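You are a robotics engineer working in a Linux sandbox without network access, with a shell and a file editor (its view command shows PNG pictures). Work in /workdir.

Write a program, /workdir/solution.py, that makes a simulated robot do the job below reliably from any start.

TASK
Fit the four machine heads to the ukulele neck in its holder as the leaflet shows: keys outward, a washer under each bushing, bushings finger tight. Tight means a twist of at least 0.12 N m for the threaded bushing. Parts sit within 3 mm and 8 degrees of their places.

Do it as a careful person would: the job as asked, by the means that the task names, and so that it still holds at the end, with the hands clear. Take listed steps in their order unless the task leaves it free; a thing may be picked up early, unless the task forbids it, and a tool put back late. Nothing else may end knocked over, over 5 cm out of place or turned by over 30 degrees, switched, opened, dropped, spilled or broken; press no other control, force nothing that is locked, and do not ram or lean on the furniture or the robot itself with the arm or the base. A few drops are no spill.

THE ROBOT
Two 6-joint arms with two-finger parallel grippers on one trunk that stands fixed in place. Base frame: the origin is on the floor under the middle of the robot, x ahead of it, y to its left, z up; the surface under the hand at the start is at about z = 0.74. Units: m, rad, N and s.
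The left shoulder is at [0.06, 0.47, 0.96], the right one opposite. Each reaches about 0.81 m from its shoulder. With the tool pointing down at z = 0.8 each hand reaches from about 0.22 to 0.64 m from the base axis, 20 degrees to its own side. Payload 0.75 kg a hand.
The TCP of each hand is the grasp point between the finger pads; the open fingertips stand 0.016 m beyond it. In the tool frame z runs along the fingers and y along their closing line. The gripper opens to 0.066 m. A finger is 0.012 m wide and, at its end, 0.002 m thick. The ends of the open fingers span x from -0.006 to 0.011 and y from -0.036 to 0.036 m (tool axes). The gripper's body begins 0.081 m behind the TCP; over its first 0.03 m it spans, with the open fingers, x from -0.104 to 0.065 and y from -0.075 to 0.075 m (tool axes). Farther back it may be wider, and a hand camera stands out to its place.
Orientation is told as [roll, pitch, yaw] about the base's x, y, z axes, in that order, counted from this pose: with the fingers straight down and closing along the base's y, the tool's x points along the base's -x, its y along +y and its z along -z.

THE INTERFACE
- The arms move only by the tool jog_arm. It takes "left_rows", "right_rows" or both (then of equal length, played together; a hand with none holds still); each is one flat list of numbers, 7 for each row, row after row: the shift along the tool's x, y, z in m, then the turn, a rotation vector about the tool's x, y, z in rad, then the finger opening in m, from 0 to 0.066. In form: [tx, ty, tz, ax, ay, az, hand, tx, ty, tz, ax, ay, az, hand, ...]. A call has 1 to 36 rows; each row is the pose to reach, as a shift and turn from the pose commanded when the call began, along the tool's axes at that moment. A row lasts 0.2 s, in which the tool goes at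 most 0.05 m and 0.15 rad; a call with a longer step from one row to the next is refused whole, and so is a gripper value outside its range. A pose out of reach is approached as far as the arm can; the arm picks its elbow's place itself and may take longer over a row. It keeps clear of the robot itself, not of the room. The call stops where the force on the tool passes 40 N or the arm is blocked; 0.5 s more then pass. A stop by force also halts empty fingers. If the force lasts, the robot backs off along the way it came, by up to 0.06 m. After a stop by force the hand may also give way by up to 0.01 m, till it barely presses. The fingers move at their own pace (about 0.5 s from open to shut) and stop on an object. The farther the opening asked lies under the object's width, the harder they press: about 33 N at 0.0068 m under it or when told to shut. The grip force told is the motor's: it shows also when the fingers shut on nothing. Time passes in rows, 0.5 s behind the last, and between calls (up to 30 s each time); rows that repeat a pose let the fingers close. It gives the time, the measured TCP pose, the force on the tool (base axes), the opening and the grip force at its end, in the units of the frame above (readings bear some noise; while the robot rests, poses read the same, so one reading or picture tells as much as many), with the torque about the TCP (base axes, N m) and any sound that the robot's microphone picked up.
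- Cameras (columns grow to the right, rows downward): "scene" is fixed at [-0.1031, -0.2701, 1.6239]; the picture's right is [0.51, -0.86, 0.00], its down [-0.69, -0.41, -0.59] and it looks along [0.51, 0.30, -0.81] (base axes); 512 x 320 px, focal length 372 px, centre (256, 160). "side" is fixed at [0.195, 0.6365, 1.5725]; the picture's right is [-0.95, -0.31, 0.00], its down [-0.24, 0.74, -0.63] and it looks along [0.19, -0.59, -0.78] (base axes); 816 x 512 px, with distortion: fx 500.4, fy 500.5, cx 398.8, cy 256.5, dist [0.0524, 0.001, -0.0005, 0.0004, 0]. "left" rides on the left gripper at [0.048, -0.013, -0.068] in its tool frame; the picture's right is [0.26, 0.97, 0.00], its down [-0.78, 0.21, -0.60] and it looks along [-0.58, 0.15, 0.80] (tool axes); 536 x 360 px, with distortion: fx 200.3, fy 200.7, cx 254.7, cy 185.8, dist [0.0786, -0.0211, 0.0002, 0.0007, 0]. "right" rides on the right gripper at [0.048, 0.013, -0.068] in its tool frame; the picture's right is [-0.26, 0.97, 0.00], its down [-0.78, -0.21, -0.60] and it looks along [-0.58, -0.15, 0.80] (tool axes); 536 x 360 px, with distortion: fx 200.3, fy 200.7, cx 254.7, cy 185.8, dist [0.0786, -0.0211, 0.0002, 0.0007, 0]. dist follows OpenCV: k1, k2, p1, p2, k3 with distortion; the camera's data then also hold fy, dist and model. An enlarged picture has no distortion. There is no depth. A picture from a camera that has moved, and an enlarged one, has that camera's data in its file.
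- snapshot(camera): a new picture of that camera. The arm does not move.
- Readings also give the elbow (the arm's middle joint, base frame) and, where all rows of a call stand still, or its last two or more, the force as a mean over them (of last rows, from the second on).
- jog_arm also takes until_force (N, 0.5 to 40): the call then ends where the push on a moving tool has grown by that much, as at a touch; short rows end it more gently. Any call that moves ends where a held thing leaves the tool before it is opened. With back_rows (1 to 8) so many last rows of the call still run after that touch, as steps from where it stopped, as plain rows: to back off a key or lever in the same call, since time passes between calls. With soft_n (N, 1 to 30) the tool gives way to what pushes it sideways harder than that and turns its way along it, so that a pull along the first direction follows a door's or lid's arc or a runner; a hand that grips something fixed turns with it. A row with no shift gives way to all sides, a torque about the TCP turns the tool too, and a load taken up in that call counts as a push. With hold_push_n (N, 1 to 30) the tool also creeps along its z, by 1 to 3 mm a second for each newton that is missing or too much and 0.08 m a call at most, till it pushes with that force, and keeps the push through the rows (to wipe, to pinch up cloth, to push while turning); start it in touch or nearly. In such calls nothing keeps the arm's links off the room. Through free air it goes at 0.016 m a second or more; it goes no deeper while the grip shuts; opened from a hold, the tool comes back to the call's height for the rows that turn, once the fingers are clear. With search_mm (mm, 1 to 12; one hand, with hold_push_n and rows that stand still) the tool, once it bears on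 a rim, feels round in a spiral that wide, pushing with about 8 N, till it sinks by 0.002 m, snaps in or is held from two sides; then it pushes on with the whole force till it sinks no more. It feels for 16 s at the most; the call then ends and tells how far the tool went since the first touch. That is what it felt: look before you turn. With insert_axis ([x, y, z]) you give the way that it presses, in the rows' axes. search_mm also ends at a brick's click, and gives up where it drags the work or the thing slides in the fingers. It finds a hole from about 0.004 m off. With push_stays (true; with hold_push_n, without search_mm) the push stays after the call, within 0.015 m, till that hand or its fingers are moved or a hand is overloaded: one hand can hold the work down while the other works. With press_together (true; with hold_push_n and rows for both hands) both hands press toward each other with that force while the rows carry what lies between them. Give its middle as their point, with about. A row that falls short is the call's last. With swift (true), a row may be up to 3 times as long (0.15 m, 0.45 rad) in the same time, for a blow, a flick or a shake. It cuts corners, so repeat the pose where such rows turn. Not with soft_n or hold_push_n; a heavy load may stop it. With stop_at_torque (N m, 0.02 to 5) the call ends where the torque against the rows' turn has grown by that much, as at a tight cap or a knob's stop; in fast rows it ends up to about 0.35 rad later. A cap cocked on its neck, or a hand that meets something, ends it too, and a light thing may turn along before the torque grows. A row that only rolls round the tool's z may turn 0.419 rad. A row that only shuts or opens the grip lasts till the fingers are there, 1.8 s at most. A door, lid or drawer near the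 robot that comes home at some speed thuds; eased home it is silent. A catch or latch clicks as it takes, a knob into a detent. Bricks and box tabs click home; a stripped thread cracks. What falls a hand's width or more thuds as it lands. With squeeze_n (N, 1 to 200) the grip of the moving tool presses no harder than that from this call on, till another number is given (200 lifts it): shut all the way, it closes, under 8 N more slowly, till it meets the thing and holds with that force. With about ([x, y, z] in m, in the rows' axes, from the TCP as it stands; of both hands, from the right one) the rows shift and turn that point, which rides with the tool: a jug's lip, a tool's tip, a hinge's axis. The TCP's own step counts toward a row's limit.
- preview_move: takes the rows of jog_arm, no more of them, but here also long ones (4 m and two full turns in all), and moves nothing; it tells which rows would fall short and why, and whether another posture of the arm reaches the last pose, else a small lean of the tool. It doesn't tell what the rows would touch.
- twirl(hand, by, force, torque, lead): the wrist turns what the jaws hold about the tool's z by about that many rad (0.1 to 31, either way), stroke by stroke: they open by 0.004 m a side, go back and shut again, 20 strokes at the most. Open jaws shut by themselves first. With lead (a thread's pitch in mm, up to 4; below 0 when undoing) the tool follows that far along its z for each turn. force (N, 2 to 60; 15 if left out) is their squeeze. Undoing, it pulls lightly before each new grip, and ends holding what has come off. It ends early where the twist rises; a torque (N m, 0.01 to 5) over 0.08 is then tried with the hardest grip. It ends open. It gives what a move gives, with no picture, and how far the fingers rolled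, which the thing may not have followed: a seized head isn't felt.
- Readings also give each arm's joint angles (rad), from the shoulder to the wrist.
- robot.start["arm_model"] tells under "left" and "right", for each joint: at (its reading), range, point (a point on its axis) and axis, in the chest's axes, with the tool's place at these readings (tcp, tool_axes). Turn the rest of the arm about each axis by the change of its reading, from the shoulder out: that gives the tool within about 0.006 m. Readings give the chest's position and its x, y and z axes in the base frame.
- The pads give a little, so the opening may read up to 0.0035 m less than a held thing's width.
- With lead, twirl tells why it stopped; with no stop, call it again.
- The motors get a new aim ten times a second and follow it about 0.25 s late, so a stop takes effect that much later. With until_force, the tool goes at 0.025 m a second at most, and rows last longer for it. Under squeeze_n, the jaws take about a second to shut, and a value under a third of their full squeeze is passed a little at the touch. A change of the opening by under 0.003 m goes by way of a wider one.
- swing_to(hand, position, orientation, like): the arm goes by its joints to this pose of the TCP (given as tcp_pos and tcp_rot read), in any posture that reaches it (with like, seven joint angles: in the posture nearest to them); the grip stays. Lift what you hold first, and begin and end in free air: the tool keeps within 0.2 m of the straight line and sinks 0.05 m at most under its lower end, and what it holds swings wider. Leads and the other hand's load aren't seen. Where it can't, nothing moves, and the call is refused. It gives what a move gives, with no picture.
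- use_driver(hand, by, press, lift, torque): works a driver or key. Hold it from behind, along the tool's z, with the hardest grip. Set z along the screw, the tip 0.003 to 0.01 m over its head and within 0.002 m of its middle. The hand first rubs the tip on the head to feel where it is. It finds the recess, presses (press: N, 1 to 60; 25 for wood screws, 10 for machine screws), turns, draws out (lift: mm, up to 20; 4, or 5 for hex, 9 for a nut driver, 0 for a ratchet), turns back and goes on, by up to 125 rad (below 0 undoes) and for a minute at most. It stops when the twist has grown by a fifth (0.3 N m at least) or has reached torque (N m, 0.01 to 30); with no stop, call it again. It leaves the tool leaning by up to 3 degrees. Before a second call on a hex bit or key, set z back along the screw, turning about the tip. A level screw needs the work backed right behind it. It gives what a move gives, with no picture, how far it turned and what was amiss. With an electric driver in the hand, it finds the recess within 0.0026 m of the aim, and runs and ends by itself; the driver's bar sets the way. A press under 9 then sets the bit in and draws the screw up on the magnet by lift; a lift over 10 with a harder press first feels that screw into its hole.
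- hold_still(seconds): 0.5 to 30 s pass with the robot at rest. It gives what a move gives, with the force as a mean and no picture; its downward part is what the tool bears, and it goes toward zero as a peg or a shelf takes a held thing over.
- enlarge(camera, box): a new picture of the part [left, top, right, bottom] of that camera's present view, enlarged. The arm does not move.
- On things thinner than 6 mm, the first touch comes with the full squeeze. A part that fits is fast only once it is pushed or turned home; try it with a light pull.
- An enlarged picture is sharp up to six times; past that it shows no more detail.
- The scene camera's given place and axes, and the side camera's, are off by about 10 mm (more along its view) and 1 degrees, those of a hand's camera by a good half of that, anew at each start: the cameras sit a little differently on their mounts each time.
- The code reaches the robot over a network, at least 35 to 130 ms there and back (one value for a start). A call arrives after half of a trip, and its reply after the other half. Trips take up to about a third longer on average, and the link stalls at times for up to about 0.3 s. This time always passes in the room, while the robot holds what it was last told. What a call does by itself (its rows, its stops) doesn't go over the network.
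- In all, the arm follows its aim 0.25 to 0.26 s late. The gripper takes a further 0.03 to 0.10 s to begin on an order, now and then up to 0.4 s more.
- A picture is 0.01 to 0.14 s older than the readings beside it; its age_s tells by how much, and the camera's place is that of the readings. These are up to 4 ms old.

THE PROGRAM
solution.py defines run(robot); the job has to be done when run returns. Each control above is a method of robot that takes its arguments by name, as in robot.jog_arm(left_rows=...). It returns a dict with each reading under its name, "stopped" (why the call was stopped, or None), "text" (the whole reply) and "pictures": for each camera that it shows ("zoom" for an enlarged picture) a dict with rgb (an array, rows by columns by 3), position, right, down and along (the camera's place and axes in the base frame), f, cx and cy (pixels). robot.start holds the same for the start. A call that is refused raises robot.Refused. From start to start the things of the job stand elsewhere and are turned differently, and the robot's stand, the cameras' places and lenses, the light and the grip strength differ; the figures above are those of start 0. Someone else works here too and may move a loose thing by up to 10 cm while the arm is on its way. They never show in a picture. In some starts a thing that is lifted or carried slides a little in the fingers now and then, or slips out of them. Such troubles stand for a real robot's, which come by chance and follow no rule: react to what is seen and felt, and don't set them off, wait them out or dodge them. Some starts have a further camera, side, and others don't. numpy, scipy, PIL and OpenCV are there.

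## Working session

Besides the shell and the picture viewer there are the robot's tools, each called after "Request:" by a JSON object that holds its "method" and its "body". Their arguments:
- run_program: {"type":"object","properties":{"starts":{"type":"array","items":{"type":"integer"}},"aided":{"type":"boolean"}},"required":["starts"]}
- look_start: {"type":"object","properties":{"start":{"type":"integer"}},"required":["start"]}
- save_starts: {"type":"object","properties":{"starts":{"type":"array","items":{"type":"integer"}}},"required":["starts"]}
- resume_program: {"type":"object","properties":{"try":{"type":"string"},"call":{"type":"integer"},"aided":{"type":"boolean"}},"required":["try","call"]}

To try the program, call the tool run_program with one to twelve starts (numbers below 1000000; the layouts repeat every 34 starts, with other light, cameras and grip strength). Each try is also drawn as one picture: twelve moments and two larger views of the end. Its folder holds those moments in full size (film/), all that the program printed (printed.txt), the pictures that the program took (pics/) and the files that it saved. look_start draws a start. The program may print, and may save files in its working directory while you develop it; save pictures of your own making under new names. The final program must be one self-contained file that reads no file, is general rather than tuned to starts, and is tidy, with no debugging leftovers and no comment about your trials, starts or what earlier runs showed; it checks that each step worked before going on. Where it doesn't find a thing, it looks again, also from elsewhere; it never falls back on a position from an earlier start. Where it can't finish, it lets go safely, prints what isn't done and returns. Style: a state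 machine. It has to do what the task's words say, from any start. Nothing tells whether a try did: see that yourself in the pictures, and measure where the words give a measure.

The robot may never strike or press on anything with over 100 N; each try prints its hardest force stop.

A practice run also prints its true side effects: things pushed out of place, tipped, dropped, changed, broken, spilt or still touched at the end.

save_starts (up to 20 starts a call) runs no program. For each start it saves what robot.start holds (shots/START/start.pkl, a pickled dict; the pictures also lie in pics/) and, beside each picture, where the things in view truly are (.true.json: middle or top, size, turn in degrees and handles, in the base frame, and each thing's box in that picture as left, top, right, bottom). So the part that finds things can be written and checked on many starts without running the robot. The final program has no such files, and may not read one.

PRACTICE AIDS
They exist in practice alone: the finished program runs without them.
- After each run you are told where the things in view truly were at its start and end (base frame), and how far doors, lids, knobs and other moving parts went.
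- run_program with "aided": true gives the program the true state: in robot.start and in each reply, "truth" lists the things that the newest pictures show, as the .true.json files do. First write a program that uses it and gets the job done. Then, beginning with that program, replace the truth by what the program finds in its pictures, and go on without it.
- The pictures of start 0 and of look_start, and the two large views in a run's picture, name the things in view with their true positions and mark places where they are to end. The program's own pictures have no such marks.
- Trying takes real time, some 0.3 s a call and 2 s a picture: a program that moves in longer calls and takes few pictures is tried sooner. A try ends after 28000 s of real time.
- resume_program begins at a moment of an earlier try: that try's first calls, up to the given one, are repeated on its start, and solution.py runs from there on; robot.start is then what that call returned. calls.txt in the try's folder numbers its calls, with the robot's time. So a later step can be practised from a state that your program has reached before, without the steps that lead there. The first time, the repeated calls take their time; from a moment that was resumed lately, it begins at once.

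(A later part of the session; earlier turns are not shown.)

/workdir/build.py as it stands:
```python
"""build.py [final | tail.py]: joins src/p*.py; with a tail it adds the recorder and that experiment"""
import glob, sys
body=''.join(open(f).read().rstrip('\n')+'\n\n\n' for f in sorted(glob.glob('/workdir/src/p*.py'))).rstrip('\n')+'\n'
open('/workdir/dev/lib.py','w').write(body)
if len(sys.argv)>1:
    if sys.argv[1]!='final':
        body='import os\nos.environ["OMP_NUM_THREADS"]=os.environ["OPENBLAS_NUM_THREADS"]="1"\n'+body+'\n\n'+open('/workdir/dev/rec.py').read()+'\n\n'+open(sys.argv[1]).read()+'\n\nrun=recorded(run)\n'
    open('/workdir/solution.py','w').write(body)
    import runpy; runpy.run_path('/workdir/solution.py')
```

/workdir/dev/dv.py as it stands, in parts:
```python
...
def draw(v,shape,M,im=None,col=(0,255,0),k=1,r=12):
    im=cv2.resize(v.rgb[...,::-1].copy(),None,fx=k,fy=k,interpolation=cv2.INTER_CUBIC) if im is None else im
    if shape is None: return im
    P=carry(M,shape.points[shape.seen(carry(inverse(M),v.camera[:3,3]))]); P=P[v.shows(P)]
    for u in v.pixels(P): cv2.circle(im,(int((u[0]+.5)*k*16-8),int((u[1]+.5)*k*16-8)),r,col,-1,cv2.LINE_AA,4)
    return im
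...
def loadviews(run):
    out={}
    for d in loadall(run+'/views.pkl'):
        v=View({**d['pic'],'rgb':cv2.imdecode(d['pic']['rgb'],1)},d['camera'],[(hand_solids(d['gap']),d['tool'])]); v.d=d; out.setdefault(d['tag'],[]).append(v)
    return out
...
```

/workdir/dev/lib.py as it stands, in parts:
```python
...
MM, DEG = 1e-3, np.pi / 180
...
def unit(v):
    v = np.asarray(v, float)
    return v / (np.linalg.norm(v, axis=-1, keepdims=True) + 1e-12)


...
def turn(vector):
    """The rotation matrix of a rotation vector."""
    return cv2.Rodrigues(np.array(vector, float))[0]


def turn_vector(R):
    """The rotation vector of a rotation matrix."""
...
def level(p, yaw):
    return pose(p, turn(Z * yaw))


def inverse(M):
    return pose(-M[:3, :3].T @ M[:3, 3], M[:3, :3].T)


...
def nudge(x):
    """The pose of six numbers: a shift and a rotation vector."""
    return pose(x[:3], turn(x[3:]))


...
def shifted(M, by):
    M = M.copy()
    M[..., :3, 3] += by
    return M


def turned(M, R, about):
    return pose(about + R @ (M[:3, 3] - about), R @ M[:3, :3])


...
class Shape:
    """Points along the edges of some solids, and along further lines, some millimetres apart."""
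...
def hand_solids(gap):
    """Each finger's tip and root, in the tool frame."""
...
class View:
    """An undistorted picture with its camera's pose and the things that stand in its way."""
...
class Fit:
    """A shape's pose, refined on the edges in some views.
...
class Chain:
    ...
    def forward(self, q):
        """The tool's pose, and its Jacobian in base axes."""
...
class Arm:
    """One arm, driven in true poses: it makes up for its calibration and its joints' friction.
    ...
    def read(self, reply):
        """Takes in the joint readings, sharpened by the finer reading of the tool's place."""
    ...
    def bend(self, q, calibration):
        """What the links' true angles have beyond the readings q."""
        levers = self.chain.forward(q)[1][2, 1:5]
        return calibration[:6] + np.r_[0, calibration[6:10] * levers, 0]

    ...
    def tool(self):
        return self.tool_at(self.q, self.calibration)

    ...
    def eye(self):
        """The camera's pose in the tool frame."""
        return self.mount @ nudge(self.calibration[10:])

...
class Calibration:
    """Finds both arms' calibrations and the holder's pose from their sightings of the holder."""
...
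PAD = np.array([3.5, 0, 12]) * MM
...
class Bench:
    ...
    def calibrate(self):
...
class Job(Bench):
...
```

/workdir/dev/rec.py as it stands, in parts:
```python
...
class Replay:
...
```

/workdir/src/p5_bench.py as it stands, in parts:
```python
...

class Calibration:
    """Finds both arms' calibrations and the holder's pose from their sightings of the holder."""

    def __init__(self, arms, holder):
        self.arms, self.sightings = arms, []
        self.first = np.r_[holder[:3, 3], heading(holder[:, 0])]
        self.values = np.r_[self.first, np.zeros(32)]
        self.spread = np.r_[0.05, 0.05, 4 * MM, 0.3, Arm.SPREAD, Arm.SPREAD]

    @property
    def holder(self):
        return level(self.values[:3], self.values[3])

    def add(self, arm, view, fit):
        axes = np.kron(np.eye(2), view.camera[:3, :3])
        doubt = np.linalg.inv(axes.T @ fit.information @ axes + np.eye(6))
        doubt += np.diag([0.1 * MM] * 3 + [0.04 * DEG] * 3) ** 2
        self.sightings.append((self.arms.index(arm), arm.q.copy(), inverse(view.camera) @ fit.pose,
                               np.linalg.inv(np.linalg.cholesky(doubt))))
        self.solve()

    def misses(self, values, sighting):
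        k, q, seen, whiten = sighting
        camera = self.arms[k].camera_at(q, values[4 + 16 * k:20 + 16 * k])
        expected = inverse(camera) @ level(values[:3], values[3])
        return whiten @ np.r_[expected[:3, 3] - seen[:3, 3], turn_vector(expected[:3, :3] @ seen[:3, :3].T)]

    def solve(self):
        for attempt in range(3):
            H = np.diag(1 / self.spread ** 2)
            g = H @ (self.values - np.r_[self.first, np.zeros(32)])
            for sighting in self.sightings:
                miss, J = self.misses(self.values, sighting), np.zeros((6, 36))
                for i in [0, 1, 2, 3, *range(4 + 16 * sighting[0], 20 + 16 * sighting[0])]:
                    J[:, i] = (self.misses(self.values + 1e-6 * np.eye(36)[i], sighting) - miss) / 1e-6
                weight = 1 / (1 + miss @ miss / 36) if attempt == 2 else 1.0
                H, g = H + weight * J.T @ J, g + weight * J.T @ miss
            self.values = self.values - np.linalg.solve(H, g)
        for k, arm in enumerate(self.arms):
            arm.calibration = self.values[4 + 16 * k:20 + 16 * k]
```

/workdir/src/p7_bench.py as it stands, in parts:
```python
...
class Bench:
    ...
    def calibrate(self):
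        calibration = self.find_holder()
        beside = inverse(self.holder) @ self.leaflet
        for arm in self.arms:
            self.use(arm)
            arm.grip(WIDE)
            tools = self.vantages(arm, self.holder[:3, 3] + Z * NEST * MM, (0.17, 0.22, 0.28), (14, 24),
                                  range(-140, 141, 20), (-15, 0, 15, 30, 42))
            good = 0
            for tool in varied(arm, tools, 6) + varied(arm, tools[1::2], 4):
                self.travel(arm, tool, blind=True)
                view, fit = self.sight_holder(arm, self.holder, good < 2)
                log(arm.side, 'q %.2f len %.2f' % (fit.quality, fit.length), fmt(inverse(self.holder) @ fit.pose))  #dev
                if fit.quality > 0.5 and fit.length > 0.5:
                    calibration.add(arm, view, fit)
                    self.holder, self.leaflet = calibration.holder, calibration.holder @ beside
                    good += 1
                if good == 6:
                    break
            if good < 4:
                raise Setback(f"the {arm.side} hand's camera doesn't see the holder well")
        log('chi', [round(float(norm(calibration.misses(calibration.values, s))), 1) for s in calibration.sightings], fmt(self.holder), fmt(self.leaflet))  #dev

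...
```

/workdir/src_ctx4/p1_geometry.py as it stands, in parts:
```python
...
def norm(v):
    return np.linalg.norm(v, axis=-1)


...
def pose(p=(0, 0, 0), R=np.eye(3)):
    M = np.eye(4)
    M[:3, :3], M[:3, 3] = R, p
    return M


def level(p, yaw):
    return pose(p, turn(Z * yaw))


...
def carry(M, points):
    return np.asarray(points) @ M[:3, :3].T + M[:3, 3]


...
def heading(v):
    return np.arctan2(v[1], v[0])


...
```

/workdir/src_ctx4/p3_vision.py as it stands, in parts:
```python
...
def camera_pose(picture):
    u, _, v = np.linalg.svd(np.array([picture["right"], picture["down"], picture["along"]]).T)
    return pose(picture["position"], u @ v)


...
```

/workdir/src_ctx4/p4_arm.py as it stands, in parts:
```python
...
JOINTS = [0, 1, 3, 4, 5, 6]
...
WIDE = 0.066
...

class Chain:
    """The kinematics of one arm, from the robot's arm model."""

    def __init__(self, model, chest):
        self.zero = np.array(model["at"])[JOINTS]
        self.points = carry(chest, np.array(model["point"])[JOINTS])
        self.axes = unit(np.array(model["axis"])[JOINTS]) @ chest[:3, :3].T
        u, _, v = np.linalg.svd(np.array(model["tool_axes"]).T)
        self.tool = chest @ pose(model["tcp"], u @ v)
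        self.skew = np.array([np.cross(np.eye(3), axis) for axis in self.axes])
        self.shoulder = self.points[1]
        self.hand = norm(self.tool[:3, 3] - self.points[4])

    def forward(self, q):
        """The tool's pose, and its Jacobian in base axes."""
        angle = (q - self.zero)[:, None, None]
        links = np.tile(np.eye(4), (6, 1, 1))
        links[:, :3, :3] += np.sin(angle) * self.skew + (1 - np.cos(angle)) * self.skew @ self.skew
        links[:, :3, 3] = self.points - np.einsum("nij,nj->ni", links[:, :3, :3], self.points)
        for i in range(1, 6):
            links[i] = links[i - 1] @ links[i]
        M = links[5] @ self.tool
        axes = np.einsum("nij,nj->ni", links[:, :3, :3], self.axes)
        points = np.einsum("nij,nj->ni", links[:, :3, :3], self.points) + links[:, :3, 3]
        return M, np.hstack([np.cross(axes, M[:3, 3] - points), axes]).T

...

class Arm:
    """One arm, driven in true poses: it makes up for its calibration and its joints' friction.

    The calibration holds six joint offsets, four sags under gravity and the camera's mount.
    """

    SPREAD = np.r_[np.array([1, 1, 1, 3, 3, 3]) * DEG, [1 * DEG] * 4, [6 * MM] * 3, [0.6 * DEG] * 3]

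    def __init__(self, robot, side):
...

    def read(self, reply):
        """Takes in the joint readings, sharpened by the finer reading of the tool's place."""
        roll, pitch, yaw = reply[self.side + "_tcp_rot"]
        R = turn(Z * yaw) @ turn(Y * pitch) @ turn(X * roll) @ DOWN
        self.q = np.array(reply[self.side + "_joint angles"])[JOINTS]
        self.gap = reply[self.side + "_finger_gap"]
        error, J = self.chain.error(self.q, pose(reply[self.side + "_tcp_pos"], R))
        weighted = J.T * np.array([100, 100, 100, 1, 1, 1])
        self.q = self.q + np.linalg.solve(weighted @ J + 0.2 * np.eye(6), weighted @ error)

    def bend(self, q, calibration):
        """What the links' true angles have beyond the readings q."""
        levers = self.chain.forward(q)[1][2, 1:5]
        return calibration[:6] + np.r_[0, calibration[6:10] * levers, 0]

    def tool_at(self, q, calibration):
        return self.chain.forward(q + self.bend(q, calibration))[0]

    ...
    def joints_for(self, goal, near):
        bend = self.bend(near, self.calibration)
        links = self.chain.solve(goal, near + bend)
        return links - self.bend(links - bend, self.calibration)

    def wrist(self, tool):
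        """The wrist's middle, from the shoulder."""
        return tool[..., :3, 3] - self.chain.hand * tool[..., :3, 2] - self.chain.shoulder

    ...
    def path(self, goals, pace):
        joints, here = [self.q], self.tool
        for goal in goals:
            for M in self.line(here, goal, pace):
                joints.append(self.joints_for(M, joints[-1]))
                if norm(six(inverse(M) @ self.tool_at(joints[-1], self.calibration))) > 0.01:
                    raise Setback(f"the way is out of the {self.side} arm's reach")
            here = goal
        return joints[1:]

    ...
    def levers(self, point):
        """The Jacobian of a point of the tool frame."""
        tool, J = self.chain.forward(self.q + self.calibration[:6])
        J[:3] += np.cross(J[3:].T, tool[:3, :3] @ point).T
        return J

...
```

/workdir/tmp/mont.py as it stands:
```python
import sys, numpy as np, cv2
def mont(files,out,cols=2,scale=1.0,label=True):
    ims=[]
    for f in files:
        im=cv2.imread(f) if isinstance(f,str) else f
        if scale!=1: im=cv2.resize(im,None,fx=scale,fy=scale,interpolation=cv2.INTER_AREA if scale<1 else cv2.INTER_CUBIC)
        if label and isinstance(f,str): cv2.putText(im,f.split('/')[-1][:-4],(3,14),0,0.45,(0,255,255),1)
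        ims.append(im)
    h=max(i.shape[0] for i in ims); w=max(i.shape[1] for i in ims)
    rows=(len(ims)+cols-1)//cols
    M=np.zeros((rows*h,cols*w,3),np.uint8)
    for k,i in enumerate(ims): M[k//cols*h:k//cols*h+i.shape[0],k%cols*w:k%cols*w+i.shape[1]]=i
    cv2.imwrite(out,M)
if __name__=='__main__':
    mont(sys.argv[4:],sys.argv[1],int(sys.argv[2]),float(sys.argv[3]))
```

View /workdir/tmp/a.png

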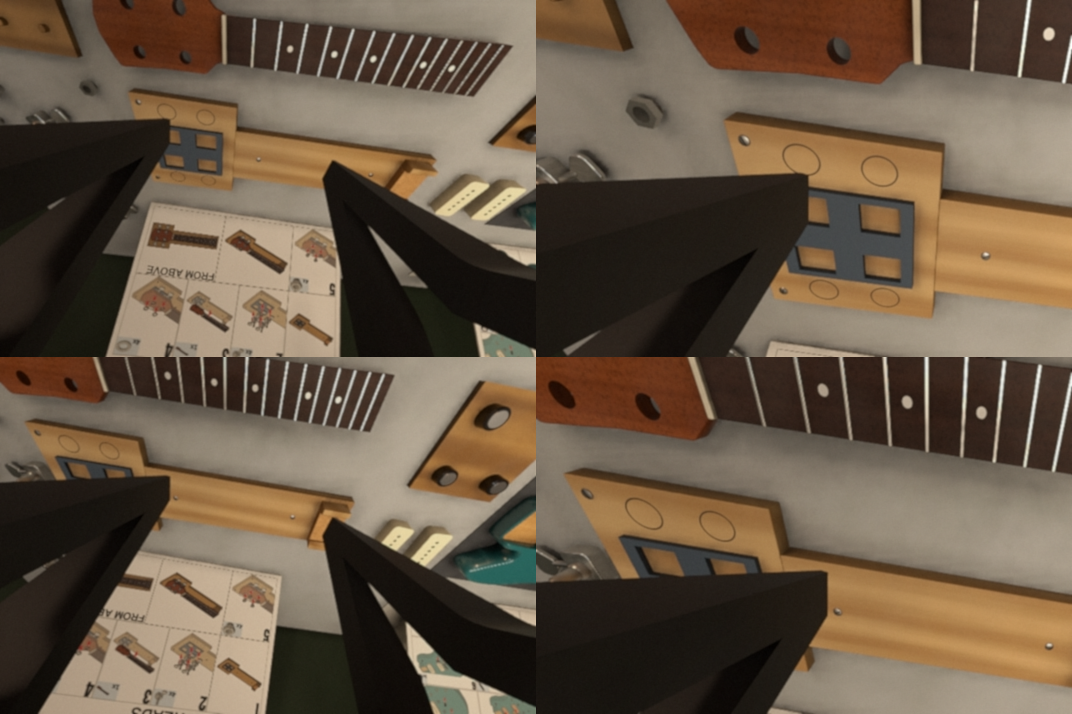

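```bash
cd /workdir && cat > tmp/s8.py <<'E'
exec(open('dev/dv.py').read())
import io,contextlib
out={}
for s in (0,2,3,4,5,12,15,41,42,47,52):
    r=Replay('runs/028_start%d'%s); job=Job(r); keepc=[]; views=[]
    o=Calibration.add
    def ad(self,arm,view,fit): keepc[:]=[self]; views.append((arm.side,view.rgb,view.f,view.centre,arm.gap,fit.quality)); o(self,arm,view,fit)
    Calibration.add=ad
    with contextlib.redirect_stdout(io.StringIO()): job.calibrate()
    Calibration.add=o; c=keepc[0]
    out[s]=dict(values=c.values,sightings=c.sightings,first=c.first,start={k:v for k,v in r.start.items()},views=views)
pickle.dump(out,open('tmp/cals.pkl','wb'))
E
python3 tmp/s8.py; cat > tmp/s9.py <<'E'
exec(open('dev/dv.py').read())
from scipy.optimize import least_squares
C=pickle.load(open('tmp/cals.pkl','rb'))
def model(name):
    ex={'base':[], 'tilt':[0.4*DEG]*2,'gain':[0.01]*6,'sign':[0.7*DEG]*4,'gain3':[0.03]*6,'geo':[2*MM]*9,'axes':[0.5*DEG]*9,'sag3':[]}
    sp=np.r_[Arm.SPREAD,np.concatenate([ex[n] for n in name])]
    if 'sag3' in name: sp[6:10]=[2*DEG,2*DEG,10*DEG,10*DEG]
    def cam(arm,q,c):
        b=arm.bend(q,c); i=16; pre=np.eye(4); ch=arm.chain
        for n in name:
            e=c[i:i+len(ex[n])]; i+=len(e)
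            if n=='tilt': pre=turned(np.eye(4),turn([*e,0]),ch.shoulder)
            if n[:4]=='gain': b=b+e*(q-ch.zero)
            if n=='sign': b=b+np.r_[0,e*np.tanh(arm.chain.forward(q)[1][2,1:5]/0.005),0]
            if n=='geo':
                import copy; ch=copy.copy(ch); ch.points=ch.points+np.vstack([np.zeros((2,3)),e.reshape(3,3),np.zeros((1,3))])
        return pre@ch.forward(q+b)[0]@arm.mount@nudge(c[10:16])
    return sp,cam
def fit(arm,S,sp,cam,H0):
    def res(x):
        v=x*np.r_[.05,.05,.004,.3,sp]; H=level(H0[:3]+v[:3],H0[3]+v[3]); r=[x]
        for _,q,seen,w in S:
            E=inverse(cam(arm,q,v[4:]))@H; r.append(w@np.r_[E[:3,3]-seen[:3,3],turn_vector(E[:3,:3]@seen[:3,:3].T)])
        return np.concatenate(r)
    o=least_squares(res,np.zeros(4+len(sp)),method='lm',max_nfev=200); v=o.x*np.r_[.05,.05,.004,.3,sp]
    ev=o.cost+0.5*np.linalg.slogdet(o.jac.T@o.jac)[1]
    return v,ev
for name in (['base'],['tilt'],['gain'],['gain3'],['sign'],['sag3'],['geo'],['gain','sign'],['tilt','sign']):
    sp,cam=model(name); E=[]
    for s,d in C.items():
        class R: start=d['start']
        for k,side in enumerate(('left','right')):
            arm=Arm(R,side); S=[x for x in d['sightings'] if x[0]==k]
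            E.append(fit(arm,S,sp,cam,d['values'][:4])[1])
    print(name,round(sum(E)),np.round(E).astype(int),flush=True)
E
time python3 tmp/s9.py
```

```text
['base'] 4433 [128 120 270 153 137 176 503 291 111 169 531  99 232  93 322 131 131 177 157 147 235 119]
['tilt'] 3015 [128 112 104 121 131 112 242 143 110 102 290  97 178  94 141 101 125 123 150 149 150 112]
['gain'] 4179 [132 122 270 153 141 147 421 264 110 144 448 103 236 100 315 121 135 171 153 150 232 111]
['gain3'] 4309 [138 128 276 159 148 153 425 269 116 150 453 109 242 106 321 126 142 177 159 156 238 117]
['sign'] 4368 [135 123 277 158 137 175 451 271 115 174 505 102 230  96 304 129 137 178 160 151 237 123]
['sag3'] 4491 [133 125 276 156 142 177 501 294 115 161 528 104 237  97 321 131 136 182 162 149 240 123]
['geo'] 3694 [123 113 181 117 117 129 444 192 111 118 474 101 167  95 247 131 135 150 143 146 149 113]
['gain', 'sign'] 4089 [139 124 276 158 140 152 324 252 114 143 440 105 234 104 302 112 142 172 155 154 234 112]
['tilt', 'sign'] 3034 [136 116 111 122 132 119 226 149 115 104 274 100 176  98 137 102 131 126 152 154 141 115]
real	0m43.307s
user	0m43.150s
sys	0m0.096s
```

```bash
cd /workdir && python3 - <<'E'
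s=open('tmp/s9.py').read()
s=s.replace("'sag3':[]}","'sag3':[],'tilt1':[1*DEG]*2,'geo1':[1*MM]*9,'axes2':[0.2*DEG]*9,'foc':[0.005],'off':[]}")
s=s.replace("    def cam(","    if 'off' in name: sp[:6]=np.array([1.5,1.5,1.5,4,4,4])*DEG\n    def cam(")
s=s.replace("if n=='tilt':","if n[:4]=='tilt':").replace("if n=='geo':","if n[:4]=='axes':\n                import copy; ch=copy.copy(ch); ch.axes=unit(ch.axes+np.vstack([np.zeros((1,3)),e.reshape(3,3),np.zeros((2,3))])); ch.skew=np.array([np.cross(np.eye(3),a) for a in ch.axes])\n            if n[:3]=='geo':")
s=s.replace("for name in (['base'],['tilt'],['gain'],['gain3'],['sign'],['sag3'],['geo'],['gain','sign'],['tilt','sign']):","for name in (['tilt1'],['tilt1','geo1'],['tilt1','geo'],['tilt1','axes2'],['tilt1','axes'],['tilt1','gain'],['tilt1','off']):")
s=s.replace("E.append(fit(arm,S,sp,cam,d['values'][:4])[1])","v,e=fit(arm,S,sp,cam,d['values'][:4]); E.append(e)\n            if name==['tilt1']: print(s,side,v[4:14]/DEG,v[14:17]*1000,v[17:]/DEG)")
open('tmp/s9b.py','w').write(s)
E
time python3 tmp/s9b.py | cut -c1-170
```

```text
0 left [ 0.03  0.14 -0.02 -1.02 -0.01 -0.94  0.44  0.37  0.38  0.36] [-1.77  0.5   9.21] [ 0.25 -0.51 -0.31  0.13  0.02]
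0 right [-0.03  0.92 -0.45  0.74  1.69  1.62  1.18  0.35  0.84  0.95] [ 4.53 -2.27  7.46] [-0.55  0.15  0.15 -0.24  0.01]
2 left [ 0.05  1.1   0.24 -2.79 -0.08  3.22  0.8  -0.04  0.03 -0.49] [-1.51 -0.42 -1.97] [-0.18  0.41  0.16  0.08 -0.6 ]
2 right [-0.04  0.9  -0.1   1.19  2.74 -5.66  1.    0.42  1.09  1.26] [ 3.05 -1.88  6.05] [ 0.14 -0.08 -0.37  0.02 -0.32]
3 left [-0.02  0.7  -0.8   3.48 -0.79 -1.05  0.76  0.16 -0.53 -0.8 ] [-6.35 -3.28  4.03] [ 0.1   0.43  0.44 -0.12  0.05]
3 right [ 0.    0.12 -0.09 -2.9   1.1   0.4   1.22 -0.54  1.34  1.7 ] [10.26 -4.76  7.54] [-0.86 -0.27 -0.3  -1.    0.19]
4 left [-0.1   0.   -0.6   5.09  3.41 -0.88  0.07  0.14 -0.46  0.6 ] [ 5.22 -4.84 -9.24] [ 0.28 -0.06 -0.06 -0.58  0.34]
4 right [ 0.09  0.5  -0.24 -3.88 -0.28  0.45  0.37 -0.44  1.54  1.68] [-0.69 -6.69 -6.64] [ 0.16 -0.37 -0.24 -0.52 -0.32]
5 left [-0.03 -0.63  0.87 -0.04  0.95  0.51  0.07  1.51  1.08 -0.14] [6.19 0.85 0.4 ] [-0.92  0.19  0.05  0.38  0.37]
5 right [ 0.04 -0.04  0.57  0.06 -1.93  1.01 -0.29  0.67  1.18  0.96] [-5.42 -0.45  3.01] [-0.06 -0.25 -0.08 -0.17 -0.59]
12 left [ 0.03  0.5   1.   -5.32  3.38  5.09  0.51  2.07 -1.7  -2.93] [ 3.31 -3.81 10.44] [ 0.16  0.11 -0.2   0.41 -0.42]
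12 right [ 0.05 -0.13 -0.2   0.91 -0.31 -0.38  0.04  0.08  0.54  0.23] [-6.25 -3.71 -7.41] [-0.3   0.21  0.21 -0.16 -0.06]
15 left [ 0.06  1.8  -0.71 -0.91 -3.15  2.94  1.36 -0.34 -0.82  0.04] [-7.4  -8.86 -2.29] [ 0.02  0.47  0.28 -0.06 -0.51]
15 right [-0.11  0.15 -0.36  1.99  1.48 -1.33  0.22 -0.82 -1.19 -0.48] [-6.29 -1.99 -9.39] [ 0.05 -0.22 -0.16  0.15 -0.01]
41 left [ 0.08 -0.13  0.09 -4.79 -1.79 -2.17 -0.35  0.4  -1.12  0.73] [1.05 1.64 7.94] [ 0.12 -0.55 -0.31  0.53 -0.19]
41 right [-0.04  0.94 -0.61  1.21  0.61 -6.85  0.75 -1.57  0.07  1.59] [-0.94 -0.12 -3.19] [ 0.19 -0.05 -0.37  0.07 -0.68]
42 left [ 0.02  0.46 -0.11 -1.93  1.2   1.65  0.5   0.53 -0.41 -0.72] [-0.2  -2.7  -1.21] [ 0.28  0.41  0.22  0.09 -0.07]
42 right [ 0.02 -0.48 -0.77 -0.26  0.69 -0.86  0.39 -1.07 -0.41  0.7 ] [-7.64  0.45 -9.5 ] [-0.47  0.48  0.4  -0.23  0.78]
47 left [-0.02  1.11 -0.53  2.19 -2.34 -1.94 -0.05  0.09 -1.33 -1.65] [  3.73   1.06 -12.12] [ 0.21  0.28  0.26 -0.61 -0.5 ]
47 right [-0.01 -0.25  0.15 -0.69 -1.14  0.23  0.39  0.65  1.81  2.27] [ 1.63  3.67 -8.17] [ 0.42 -0.28 -0.22 -0.21  0.18]
52 left [-0.01  1.01  0.01 -1.18  0.35  2.51  0.31  0.03 -0.91 -1.49] [ 3.   -1.27  1.98] [-0.14 -0.38 -0.44 -0.14 -0.7 ]
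52 right [ 0.09 -0.75 -0.84 -2.25 -1.56  0.63  0.25 -0.58  1.71  1.88] [  4.17  -4.26 -11.79] [ 0.11 -0.16 -0.13 -0.79  0.78]
['tilt1'] 3035 [130 114 105 122 133 112 242 144 111 103 291  98 179  95 142 101 127 123 150 151 150 111]
['tilt1', 'geo1'] 2803 [126 112 104 111 121 104 164 138 109  99 245 100 165  96 137  99 129 122 136 148 130 109]
['tilt1', 'geo'] 2813 [127 113 107 113 120 105 162 138 111 100 245 102 161  99 133 101 130 123 137 149 129 110]
['tilt1', 'axes2'] 2724 [129 115 108 114 116 103 169 149 108 100 164  98 156  92 138 102 110 115 151 138 139 112]
['tilt1', 'axes'] 2780 [131 119 112 115 120 103 165 153 112 101 166 101 160  94 139 104 114 117 155 141 143 114]
['tilt1', 'gain'] 2959 [135 119 114 120 136 115 192 138 113 105 241 101 184 101 137  99 130 120 148 152 150 110]
['tilt1', 'off'] 3058 [131 115 105 123 134 113 243 145 113 104 291 100 179  97 143 101 129 125 151 152 152 112]
real	0m49.518s
user	0m49.252s
sys	0m0.116s
```

```bash
cd /workdir && python3 - <<'E'
s=open('tmp/s9b.py').read()
a=s.index('for name in (')
s=s[:a]+'''
def model(name):
    # a small rigid error ahead of each joint
    sp=np.r_[Arm.SPREAD,np.concatenate([[t*MM]*3+[r*DEG]*3 for t,r in name])]
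    def cam(arm,q,c):
        ch=arm.chain; a=q+arm.bend(q,c)-ch.zero; M=np.eye(4)
        for j in range(6):
            e=c[16+6*j:22+6*j]
            M=M@shifted(turned(np.eye(4),turn(e[3:])@turn(ch.axes[j]*a[j]),ch.points[j]),e[:3])
        return M@ch.tool@arm.mount@nudge(c[10:16])
    return sp,cam
z=(1e-3,1e-3); T=(1e-3,.5)
for name in ([T]+[(1e-3,.15)]*5,[T]+[(.7,1e-3)]*5,[T]+[(.5,.15)]*5,[T,z,(1,.4),z,z,z],[T,z,z,(1,.4),z,z],[T,z,z,z,(1,.4),z],[T,z,z,z,z,(1,.4)],[T,(1,.4),z,z,z,z]):
    sp,cam=model(name); E=[]
    for s,k in ((4,0),(4,1),(12,0),(15,0),(41,0),(47,1),(52,0),(0,0)):
        d=C[s]
        class R: start=d['start']
        arm=Arm(R,('left','right')[k]); S=[x for x in d['sightings'] if x[0]==k]
        v,e=fit(arm,S,sp,cam,d['values'][:4]); E.append(e)
    print([n for n in name],round(sum(E)),np.round(E).astype(int),flush=True)
'''
open('tmp/s9c.py','w').write(s)
E
time python3 tmp/s9c.py | sed 's/(0.001, 0.001)/z/g' | cut -c1-170
```

```text
[(0.001, 0.5), (0.001, 0.15), (0.001, 0.15), (0.001, 0.15), (0.001, 0.15), (0.001, 0.15)] 1164 [155 146 181 152 140 141 132 118]
[(0.001, 0.5), (0.7, 0.001), (0.7, 0.001), (0.7, 0.001), (0.7, 0.001), (0.7, 0.001)] 1216 [167 141 238 146 130 145 128 121]
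[(0.001, 0.5), (0.5, 0.15), (0.5, 0.15), (0.5, 0.15), (0.5, 0.15), (0.5, 0.15)] 1088 [141 143 155 140 131 138 122 118]
[(0.001, 0.5), z, (1, 0.4), z, z, z] 1215 [185 145 190 149 145 145 130 127]
[(0.001, 0.5), z, z, (1, 0.4), z, z] 1264 [191 146 241 151 143 137 131 124]
[(0.001, 0.5), z, z, z, (1, 0.4), z] 1334 [209 144 248 179 141 150 141 123]
[(0.001, 0.5), z, z, z, z, (1, 0.4)] 1355 [212 142 272 178 136 148 148 120]
[(0.001, 0.5), (1, 0.4), z, z, z, z] 1265 [188 146 237 143 140 147 138 125]
real	1m0.545s
user	1m0.356s
sys	0m0.080s
```

```bash
cd /workdir && python3 - <<'E'
p='src/p4_arm.py'; s=open(p).read()
a=s.index('class Chain:'); b=s.index('    def forward(self, q):')
s=s[:a]+'''class Chain:
    """The kinematics of one arm: its joints' axes and its tool's pose at the readings zero."""

    def __init__(self, zero, points, axes, tool):
        self.zero, self.points, self.axes, self.tool = zero, points, axes, tool
        self.skew = np.cross(np.eye(3), axes[:, None])
        self.shoulder, self.hand = points[1], norm(tool[:3, 3] - points[4])

'''+s[b:]
a=s.index('class Arm:'); b=s.index('    def read(self, reply):')
s=s[:a]+'''class Model:
    """Where an arm's tool and camera truly are at given readings.

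    The errors are six joint offsets, four sags under gravity, the camera's mount and each joint's seat.
    """

    SPREAD = np.r_[np.array([1, 1, 1, 3, 3, 3]) * DEG, [1 * DEG] * 4, [6 * MM] * 3, [0.6 * DEG] * 3,
                   [0.5 * MM] * 3, [0.5 * DEG] * 3, ([0.5 * MM] * 3 + [0.15 * DEG] * 3) * 5]

    def __init__(self, chain, mount, errors):
        self.offsets, self.sags, self.eye = errors[:6], np.r_[0, errors[6:10], 0], mount @ nudge(errors[10:16])
        M, points, axes = np.eye(4), [], []
        for point, axis, seat in zip(chain.points, chain.axes, errors[16:].reshape(6, 6)):
            M = M @ pose(point) @ nudge(seat) @ pose(-point)
            points.append(carry(M, point))
            axes.append(M[:3, :3] @ axis)
        self.chain = Chain(chain.zero, np.array(points), np.array(axes), M @ chain.tool)

    def bend(self, q):
        """What the links' true angles have beyond the readings q."""
        return self.offsets + self.sags * self.chain.forward(q)[1][2]

    def forward(self, q):
        return self.chain.forward(q + self.bend(q))

    def solve(self, goal, near):
        bend = self.bend(near)
        links = self.chain.solve(goal, near + bend)
        return links - self.bend(links - bend)


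class Arm:
    """One arm, driven in true poses: it makes up for its model's errors and its joints' friction."""

    def __init__(self, robot, side):
        start = robot.start
        self.robot, self.side, self.sign = robot, side, 1 if side == "left" else -1
        chest, told = pose(start["chest position"], np.array(start["chest axes"]).T), start["arm_model"][side]
        zero, points, axes = (np.array(told[name])[JOINTS] for name in ("at", "point", "axis"))
        self.chain = Chain(zero, carry(chest, points), unit(axes) @ chest[:3, :3].T,
                           chest @ squared(told["tcp"], told["tool_axes"]))
        self.read(start)
        self.command, self.lead, self.opening = self.q.copy(), np.zeros(6), min(self.gap, WIDE)
        self.part, self.held = None, None
        self.lens = start["pictures"][side]
        self.mount = inverse(self.chain.forward(self.q)[0]) @ camera_pose(self.lens)
        self.model = Model(self.chain, self.mount, 0 * Model.SPREAD)

'''+s[b:]
a=s.index('    def bend(self, q, calibration):'); b=s.index('    def wrist(self, tool):')
s=s[:a]+'''    @property
    def tool(self):
        return self.model.forward(self.q)[0]

    @property
    def eye(self):
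        """The camera's pose in the tool frame."""
        return self.model.eye

'''+s[b:]
s=s.replace('self.joints_for(M, joints[-1])','self.model.solve(M, joints[-1])').replace('self.tool_at(joints[-1], self.calibration)','self.model.forward(joints[-1])[0]').replace('self.chain.forward(self.q + self.calibration[:6])','self.model.forward(self.q)')
open(p,'w').write(s)
p='src/p3_vision.py'; s=open(p).read()
s=s.replace('''    u, _, v = np.linalg.svd(np.array([picture["right"], picture["down"], picture["along"]]).T)
    return pose(picture["position"], u @ v)''','''    return squared(picture["position"], [picture["right"], picture["down"], picture["along"]])''')
open(p,'w').write(s)
p='src/p1_geometry.py'; s=open(p).read()
s=s.replace('''def level(p, yaw):''','''def squared(p, axes):
    """The pose with three axes that were told with few digits."""
    u, _, v = np.linalg.svd(np.transpose(axes))
    return pose(p, u @ v)


def level(p, yaw):''')
open(p,'w').write(s)
p='src/p5_bench.py'; s=open(p).read()
s=s[:s.index('class Calibration:')]+'''class Calibration:
    """Finds both arms' errors and the holder's pose from their sightings of the holder."""

    def __init__(self, arms, holder):
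        self.arms, self.sightings = arms, ([], [])
        self.spread = np.r_[0.05, 0.05, 4 * MM, 0.3, Model.SPREAD, Model.SPREAD]
        self.first = np.r_[holder[:3, 3], heading(holder[:, 0]), 0 * self.spread[4:]]
        self.values, self.own = self.first, np.arange(4, len(self.first)).reshape(2, -1)

    @property
    def holder(self):
        return level(self.values[:3], self.values[3])

    def model(self, k, values):
        return Model(self.arms[k].chain, self.arms[k].mount, values[self.own[k]])

    def add(self, arm, view, fit):
        k, axes = self.arms.index(arm), np.kron(np.eye(2), view.camera[:3, :3])
        doubt = np.linalg.inv(axes.T @ fit.information @ axes + np.eye(6))
        doubt += np.diag([0.1 * MM] * 3 + [0.04 * DEG] * 3) ** 2
        whiten = np.linalg.inv(np.linalg.cholesky(doubt))
        self.sightings[k].append((arm.q.copy(), inverse(view.camera) @ fit.pose, whiten))
        for wary in (False, False, True):
            self.improve(wary)

    def misses(self, k, values):
        model, holder, misses = self.model(k, values), level(values[:3], values[3]), []
        for q, seen, whiten in self.sightings[k]:
            expected = inverse(model.forward(q)[0] @ model.eye) @ holder
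            misses.append(whiten @ np.r_[(expected - seen)[:3, 3], turn_vector(expected[:3, :3] @ seen[:3, :3].T)])
        return np.reshape(misses, (-1, 6))

    def improve(self, wary):
        """One step of least squares; a wary one gives little weight to sightings that don't agree."""
        H = np.diag(1 / self.spread ** 2)
        g = H @ (self.values - self.first)
        for k in range(2):
            misses = self.misses(k, self.values)
            J = np.zeros((misses.size, len(H)))
            for i in (0, 1, 2, 3, *self.own[k]):
                J[:, i] = (self.misses(k, self.values + 1e-6 * np.eye(len(H))[i]) - misses).ravel() / 1e-6
            weighted = J.T / np.repeat(1 + wary * (misses ** 2).sum(1) / 36, 6)
            H, g = H + weighted @ J, g + weighted @ misses.ravel()
        self.values = self.values - np.linalg.solve(H, g)
        for k, arm in enumerate(self.arms):
            arm.model = self.model(k, self.values)
'''
open(p,'w').write(s)
p='src/p7_bench.py'; s=open(p).read()
s=s.replace("[round(float(norm(calibration.misses(calibration.values, s))), 1) for s in calibration.sightings]","[norm(calibration.misses(k, calibration.values)).round(1) for k in (0, 1)]")
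open(p,'w').write(s)
E
cat > tmp/s10.py <<'E'
exec(open('dev/dv.py').read())
C=pickle.load(open('tmp/cals.pkl','rb')); out={}
for s,d in C.items():
    class R: start=d['start']
    arms=[Arm(R,x) for x in('left','right')]; t=time.time()
    c=Calibration(arms,level(d['first'][:3],d['first'][3]))
    for k,q,seen,w in d['sightings']: c.sightings[k].append((q,seen,w))
    for w in (0,0,0,0,1,1): c.improve(w)
    print(s,[norm(c.misses(k,c.values)).round(1) for k in (0,1)],c.values[:3]*1000,'%.2f'%(time.time()-t))
    out[s]=c.values
pickle.dump(out,open('tmp/cals2.pkl','wb'))
ims=[]
for s in (0,4,12,41):
    V=loadviews('runs/028_start%d'%s); d=C[s]
    class R: start=d['start']
    v=V['tile'][1]; arm=Arm(R,v.d['side']); k=v.d['side']=='right'
    eye=Model(arm.chain,arm.mount,out[s][4+52*k:56+52*k]).eye
    v=V['wide'][0]; v.camera=eye; v.blockers=[]
    ims.append(draw(v,Shape(hand_solids(v.d['gap'])),np.eye(4),k=3)[250:750,350:1150])
cv2.imwrite('tmp/a.png',np.vstack([np.hstack(ims[:2]),np.hstack(ims[2:4])]))
E
python3 tmp/s10.py
```

```text
0 [array([2.2, 3.6, 3.5, 0.8, 1.4, 1.5, 4.3]), array([5.5, 2.3, 2.6, 1.4, 2.2, 2.1])] [453.77  18.65 740.48] 0.69
2 [array([2.6, 2.2, 2.9, 1.4, 2.3, 1.9, 1.8]), array([5.3, 1.2, 1.2, 3.2, 1.3, 2. ])] [450.69  20.05 738.39] 0.70
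3 [array([2.2, 2.4, 2.4, 1.8, 1.3, 1.5, 3.4]), array([2.1, 1.3, 2.8, 1. , 1.6, 2.9])] [455.53  62.55 740.44] 0.71
4 [array([2.7, 2.5, 4.9, 1. , 2. , 4.5, 3.4]), array([7.4, 2.3, 1.8, 4.3, 0.7, 5.7])] [450.46  70.27 740.63] 0.70
5 [array([2.8, 1.6, 1.9, 2.3, 0.9, 1.8, 0.9]), array([1.6, 1.8, 1.5, 1.3, 1.8, 2.6])] [556.16  26.3  741.19] 0.69
12 [array([2. , 1.7, 4.2, 1.6, 3.2, 3.8, 6.3]), array([3.2, 2.1, 2.1, 1.2, 3.2, 1.9])] [500.42 132.83 739.51] 0.70
15 [array([2.5, 1.7, 7. , 3.1, 2.9, 3. , 1.9]), array([2.8, 1.4, 0.8, 1.9, 2.1, 1. ])] [509.53  62.05 740.56] 0.70
41 [array([5.2, 2.6, 2.4, 1.9, 1. , 4. , 3.1]), array([2.8, 2.2, 3.5, 1.4, 1.7, 1.4])] [456.75 121.81 740.2 ] 0.70
42 [array([2.7, 1.7, 2.1, 1.7, 3.3, 2. , 2.5]), array([3.3, 3.9, 0.9, 3.8, 3.8, 1.3])] [502.83  73.77 741.26] 0.70
47 [array([4. , 2.8, 1.6, 2.5, 5.3, 2.4, 2.8]), array([5.1, 1.7, 3. , 3. , 2.5, 7.5])] [463.13  18.11 740.64] 0.69
52 [array([5. , 3.5, 0.9, 1.3, 1. , 2.1, 1.9]), array([4. , 4.2, 2.8, 1.1, 2.4, 2.7])] [507.76 129.31 739.94] 0.69
```

View /workdir/tmp/a.png

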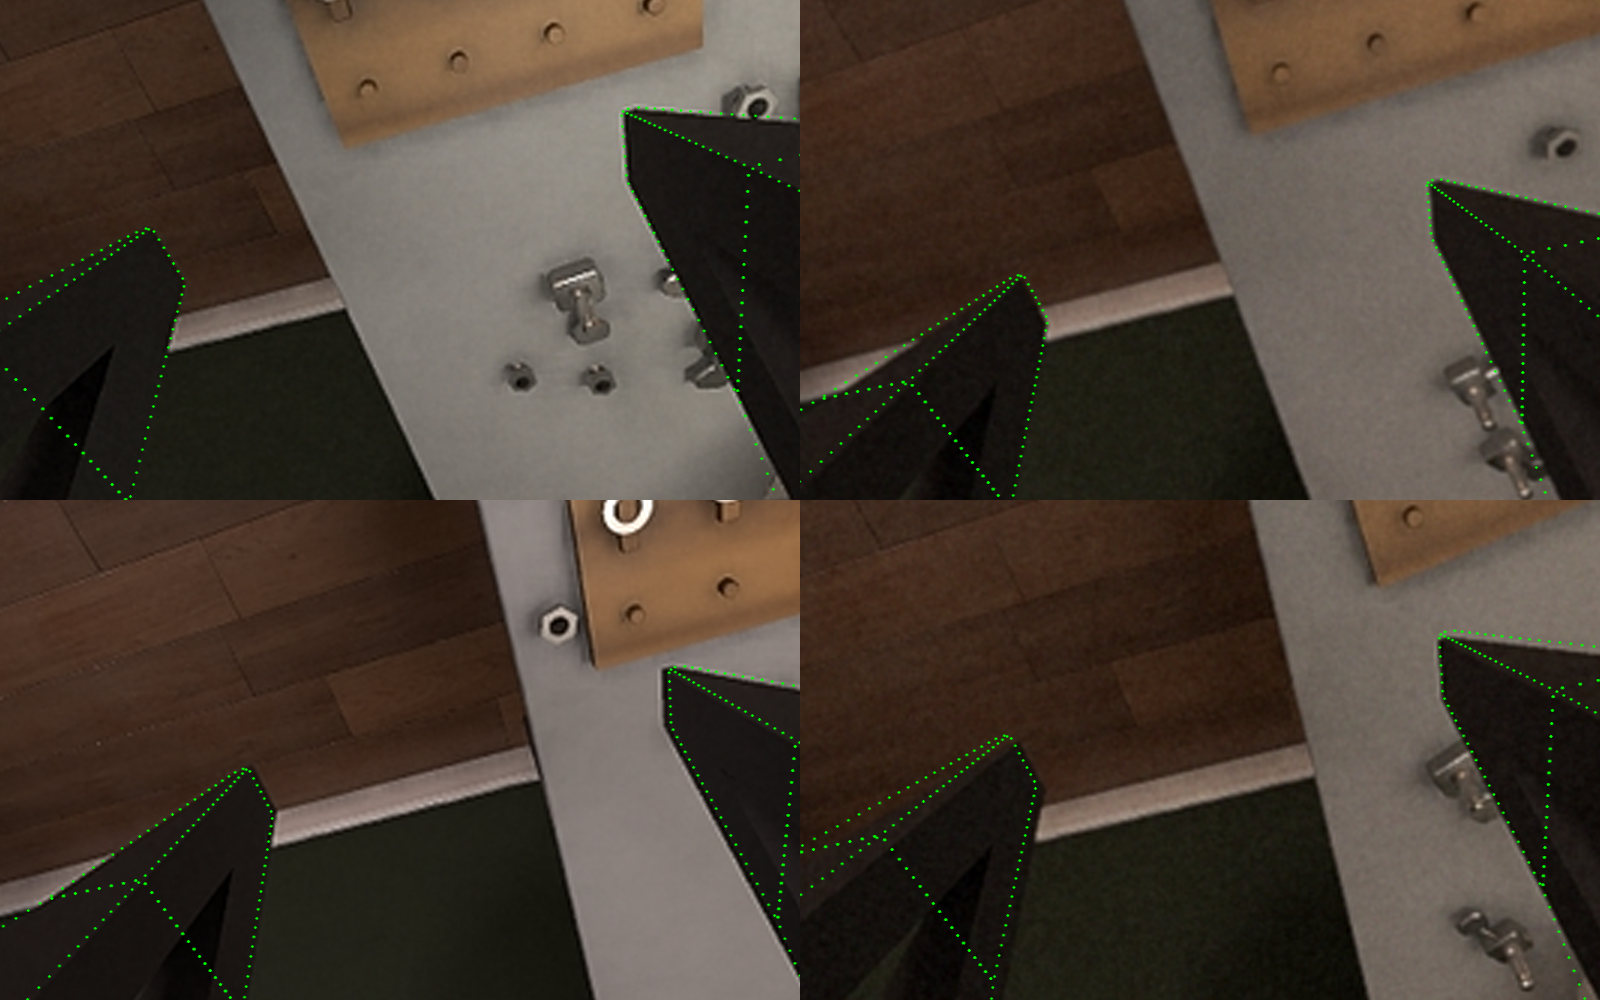

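```bash
cd /workdir && cat > tmp/s11.py <<'E'
exec(open('dev/dv.py').read())
C=pickle.load(open('tmp/cals.pkl','rb')); out=pickle.load(open('tmp/cals2.pkl','rb')); A=[]
for s,d in C.items():
    class R: start=d['start']
    V=loadviews('runs/028_start%d'%s)
    for k,side in enumerate(('left','right')):
        arm=Arm(R,side); eye=Model(arm.chain,arm.mount,out[s][4+52*k:56+52*k]).eye
        vs=[View(dict(rgb=rgb,f=f,cx=c[0]+.5,cy=c[1]+.5),eye) for sd,rgb,f,c,gap,q in d['views'] if sd==side]
        ws=[v for v in V['tile'] if v.d['side']==side]
        for v in ws: v.camera=eye; v.blockers=[]
        gap=ws[0].d['gap']; sh=Shape(hand_solids(gap)[::2],step=0.7); r=[]
        for views in (vs,ws):
            f=Fit(views,sh,np.eye(4),[1.5*MM]*3+[0.2*DEG]*3,[2.5,2,1.5,1,0.7,0.5,0.4]); r+=[carry(f.pose,PAD)-PAD]; print(s,side,'%.2f %.2f'%(f.quality,f.length),r[-1]*1000,f.doubt[:3]*1000,end='  |  ')
        print(gap); A.append(r)
A=np.array(A)*1000; print(A.mean(0),A.std(0),(A[:,0]-A[:,1]).std(0))
E
python3 tmp/s11.py
```

```text
0 left 0.69 1.14 [0.12 0.2  0.64] [0.02 0.04 0.05]  |  0 left 0.67 0.91 [0.12 0.21 0.57] [0.02 0.04 0.05]  |  0.0659
0 right 0.66 1.07 [-0.12  0.1  -0.1 ] [0.02 0.04 0.06]  |  0 right 0.63 1.95 [-0.14  0.14 -0.08] [0.02 0.03 0.05]  |  0.0659
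2 left 0.62 1.25 [0.12 0.12 0.67] [0.03 0.04 0.06]  |  2 left 0.57 1.04 [0.16 0.12 0.42] [0.03 0.04 0.07]  |  0.066
2 right 0.64 1.09 [-0.04 -0.19  1.89] [0.03 0.04 0.06]  |  2 right 0.64 1.93 [-0.08 -0.11  1.99] [0.02 0.03 0.05]  |  0.066
3 left 0.72 1.37 [ 0.05 -0.14 -0.5 ] [0.02 0.03 0.06]  |  3 left 0.63 0.97 [ 0.06 -0.13 -0.57] [0.03 0.04 0.07]  |  0.0659
3 right 0.61 1.24 [ 0.18  0.24 -0.14] [0.03 0.03 0.06]  |  3 right 0.61 1.90 [ 0.15  0.28 -0.09] [0.02 0.03 0.05]  |  0.0659
4 left 0.64 1.28 [ 0.05 -0.39  1.34] [0.03 0.04 0.06]  |  4 left 0.58 1.01 [ 0.05 -0.38  1.25] [0.03 0.04 0.06]  |  0.066
4 right 0.67 1.03 [-0.03  0.16 -1.14] [0.03 0.04 0.07]  |  4 right 0.58 2.05 [-0.06  0.22 -1.13] [0.02 0.03 0.05]  |  0.066
5 left 0.49 1.76 [ 0.3   0.35 -1.48] [0.02 0.04 0.05]  |  5 left 0.53 1.04 [ 0.45  0.41 -1.97] [0.03 0.04 0.07]  |  0.0659
5 right 0.63 1.22 [-0.44 -0.03 -0.66] [0.02 0.04 0.05]  |  5 right 0.61 1.99 [-0.49  0.02 -0.54] [0.02 0.03 0.04]  |  0.0659
12 left 0.69 1.02 [-0.13  0.8   0.44] [0.02 0.05 0.06]  |  12 left 0.64 0.85 [-0.11  0.84  0.25] [0.03 0.05 0.07]  |  0.0659
12 right 0.60 1.36 [-1.31 -0.38  2.59] [0.02 0.04 0.06]  |  12 right 0.57 2.14 [-1.32 -0.34  2.57] [0.02 0.03 0.05]  |  0.0659
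15 left 0.72 1.31 [-0.25 -0.01  1.62] [0.03 0.03 0.06]  |  15 left 0.67 0.87 [-0.21  0.03  1.55] [0.04 0.03 0.07]  |  0.066
15 right 0.57 1.37 [-0.84  0.01 -0.5 ] [0.02 0.03 0.05]  |  15 right 0.54 2.21 [-0.84  0.05 -0.52] [0.02 0.03 0.04]  |  0.066
41 left 0.63 1.26 [ 0.2  -0.11 -0.44] [0.02 0.04 0.05]  |  41 left 0.61 0.95 [ 0.21 -0.12 -0.59] [0.02 0.04 0.06]  |  0.066
41 right 0.57 1.48 [-1.92  0.13  1.29] [0.02 0.04 0.06]  |  41 right 0.58 2.07 [-1.96  0.2   1.42] [0.02 0.03 0.05]  |  0.066
42 left 0.63 1.23 [-0.01 -0.17 -0.38] [0.02 0.04 0.06]  |  42 left 0.60 0.99 [ 0.01 -0.19 -0.42] [0.03 0.04 0.06]  |  0.0659
42 right 0.62 1.31 [-0.97  0.3  -0.35] [0.02 0.04 0.06]  |  42 right 0.56 2.27 [-0.98  0.34 -0.36] [0.02 0.03 0.05]  |  0.0659
47 left 0.66 1.19 [-0.18  0.38 -0.95] [0.03 0.04 0.07]  |  47 left 0.54 1.10 [-0.11  0.42 -1.44] [0.03 0.04 0.08]  |  0.0659
47 right 0.60 1.09 [0.01 0.05 0.74] [0.03 0.04 0.07]  |  47 right 0.57 2.17 [-0.02  0.12  0.75] [0.02 0.03 0.05]  |  0.0659
52 left 0.54 1.40 [-0.23  0.35 -1.59] [0.02 0.04 0.06]  |  52 left 0.62 0.98 [-0.26  0.31 -1.47] [0.03 0.04 0.06]  |  0.0659
52 right 0.64 1.27 [-0.7   0.28  3.39] [0.03 0.03 0.07]  |  52 right 0.57 2.08 [-0.74  0.34  3.5 ] [0.02 0.03 0.06]  |  0.0659
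[[-0.28  0.09  0.29]
 [-0.28  0.13  0.23]] [[0.54 0.27 1.28]
 [0.56 0.27 1.34]] [0.04 0.03 0.17]
```

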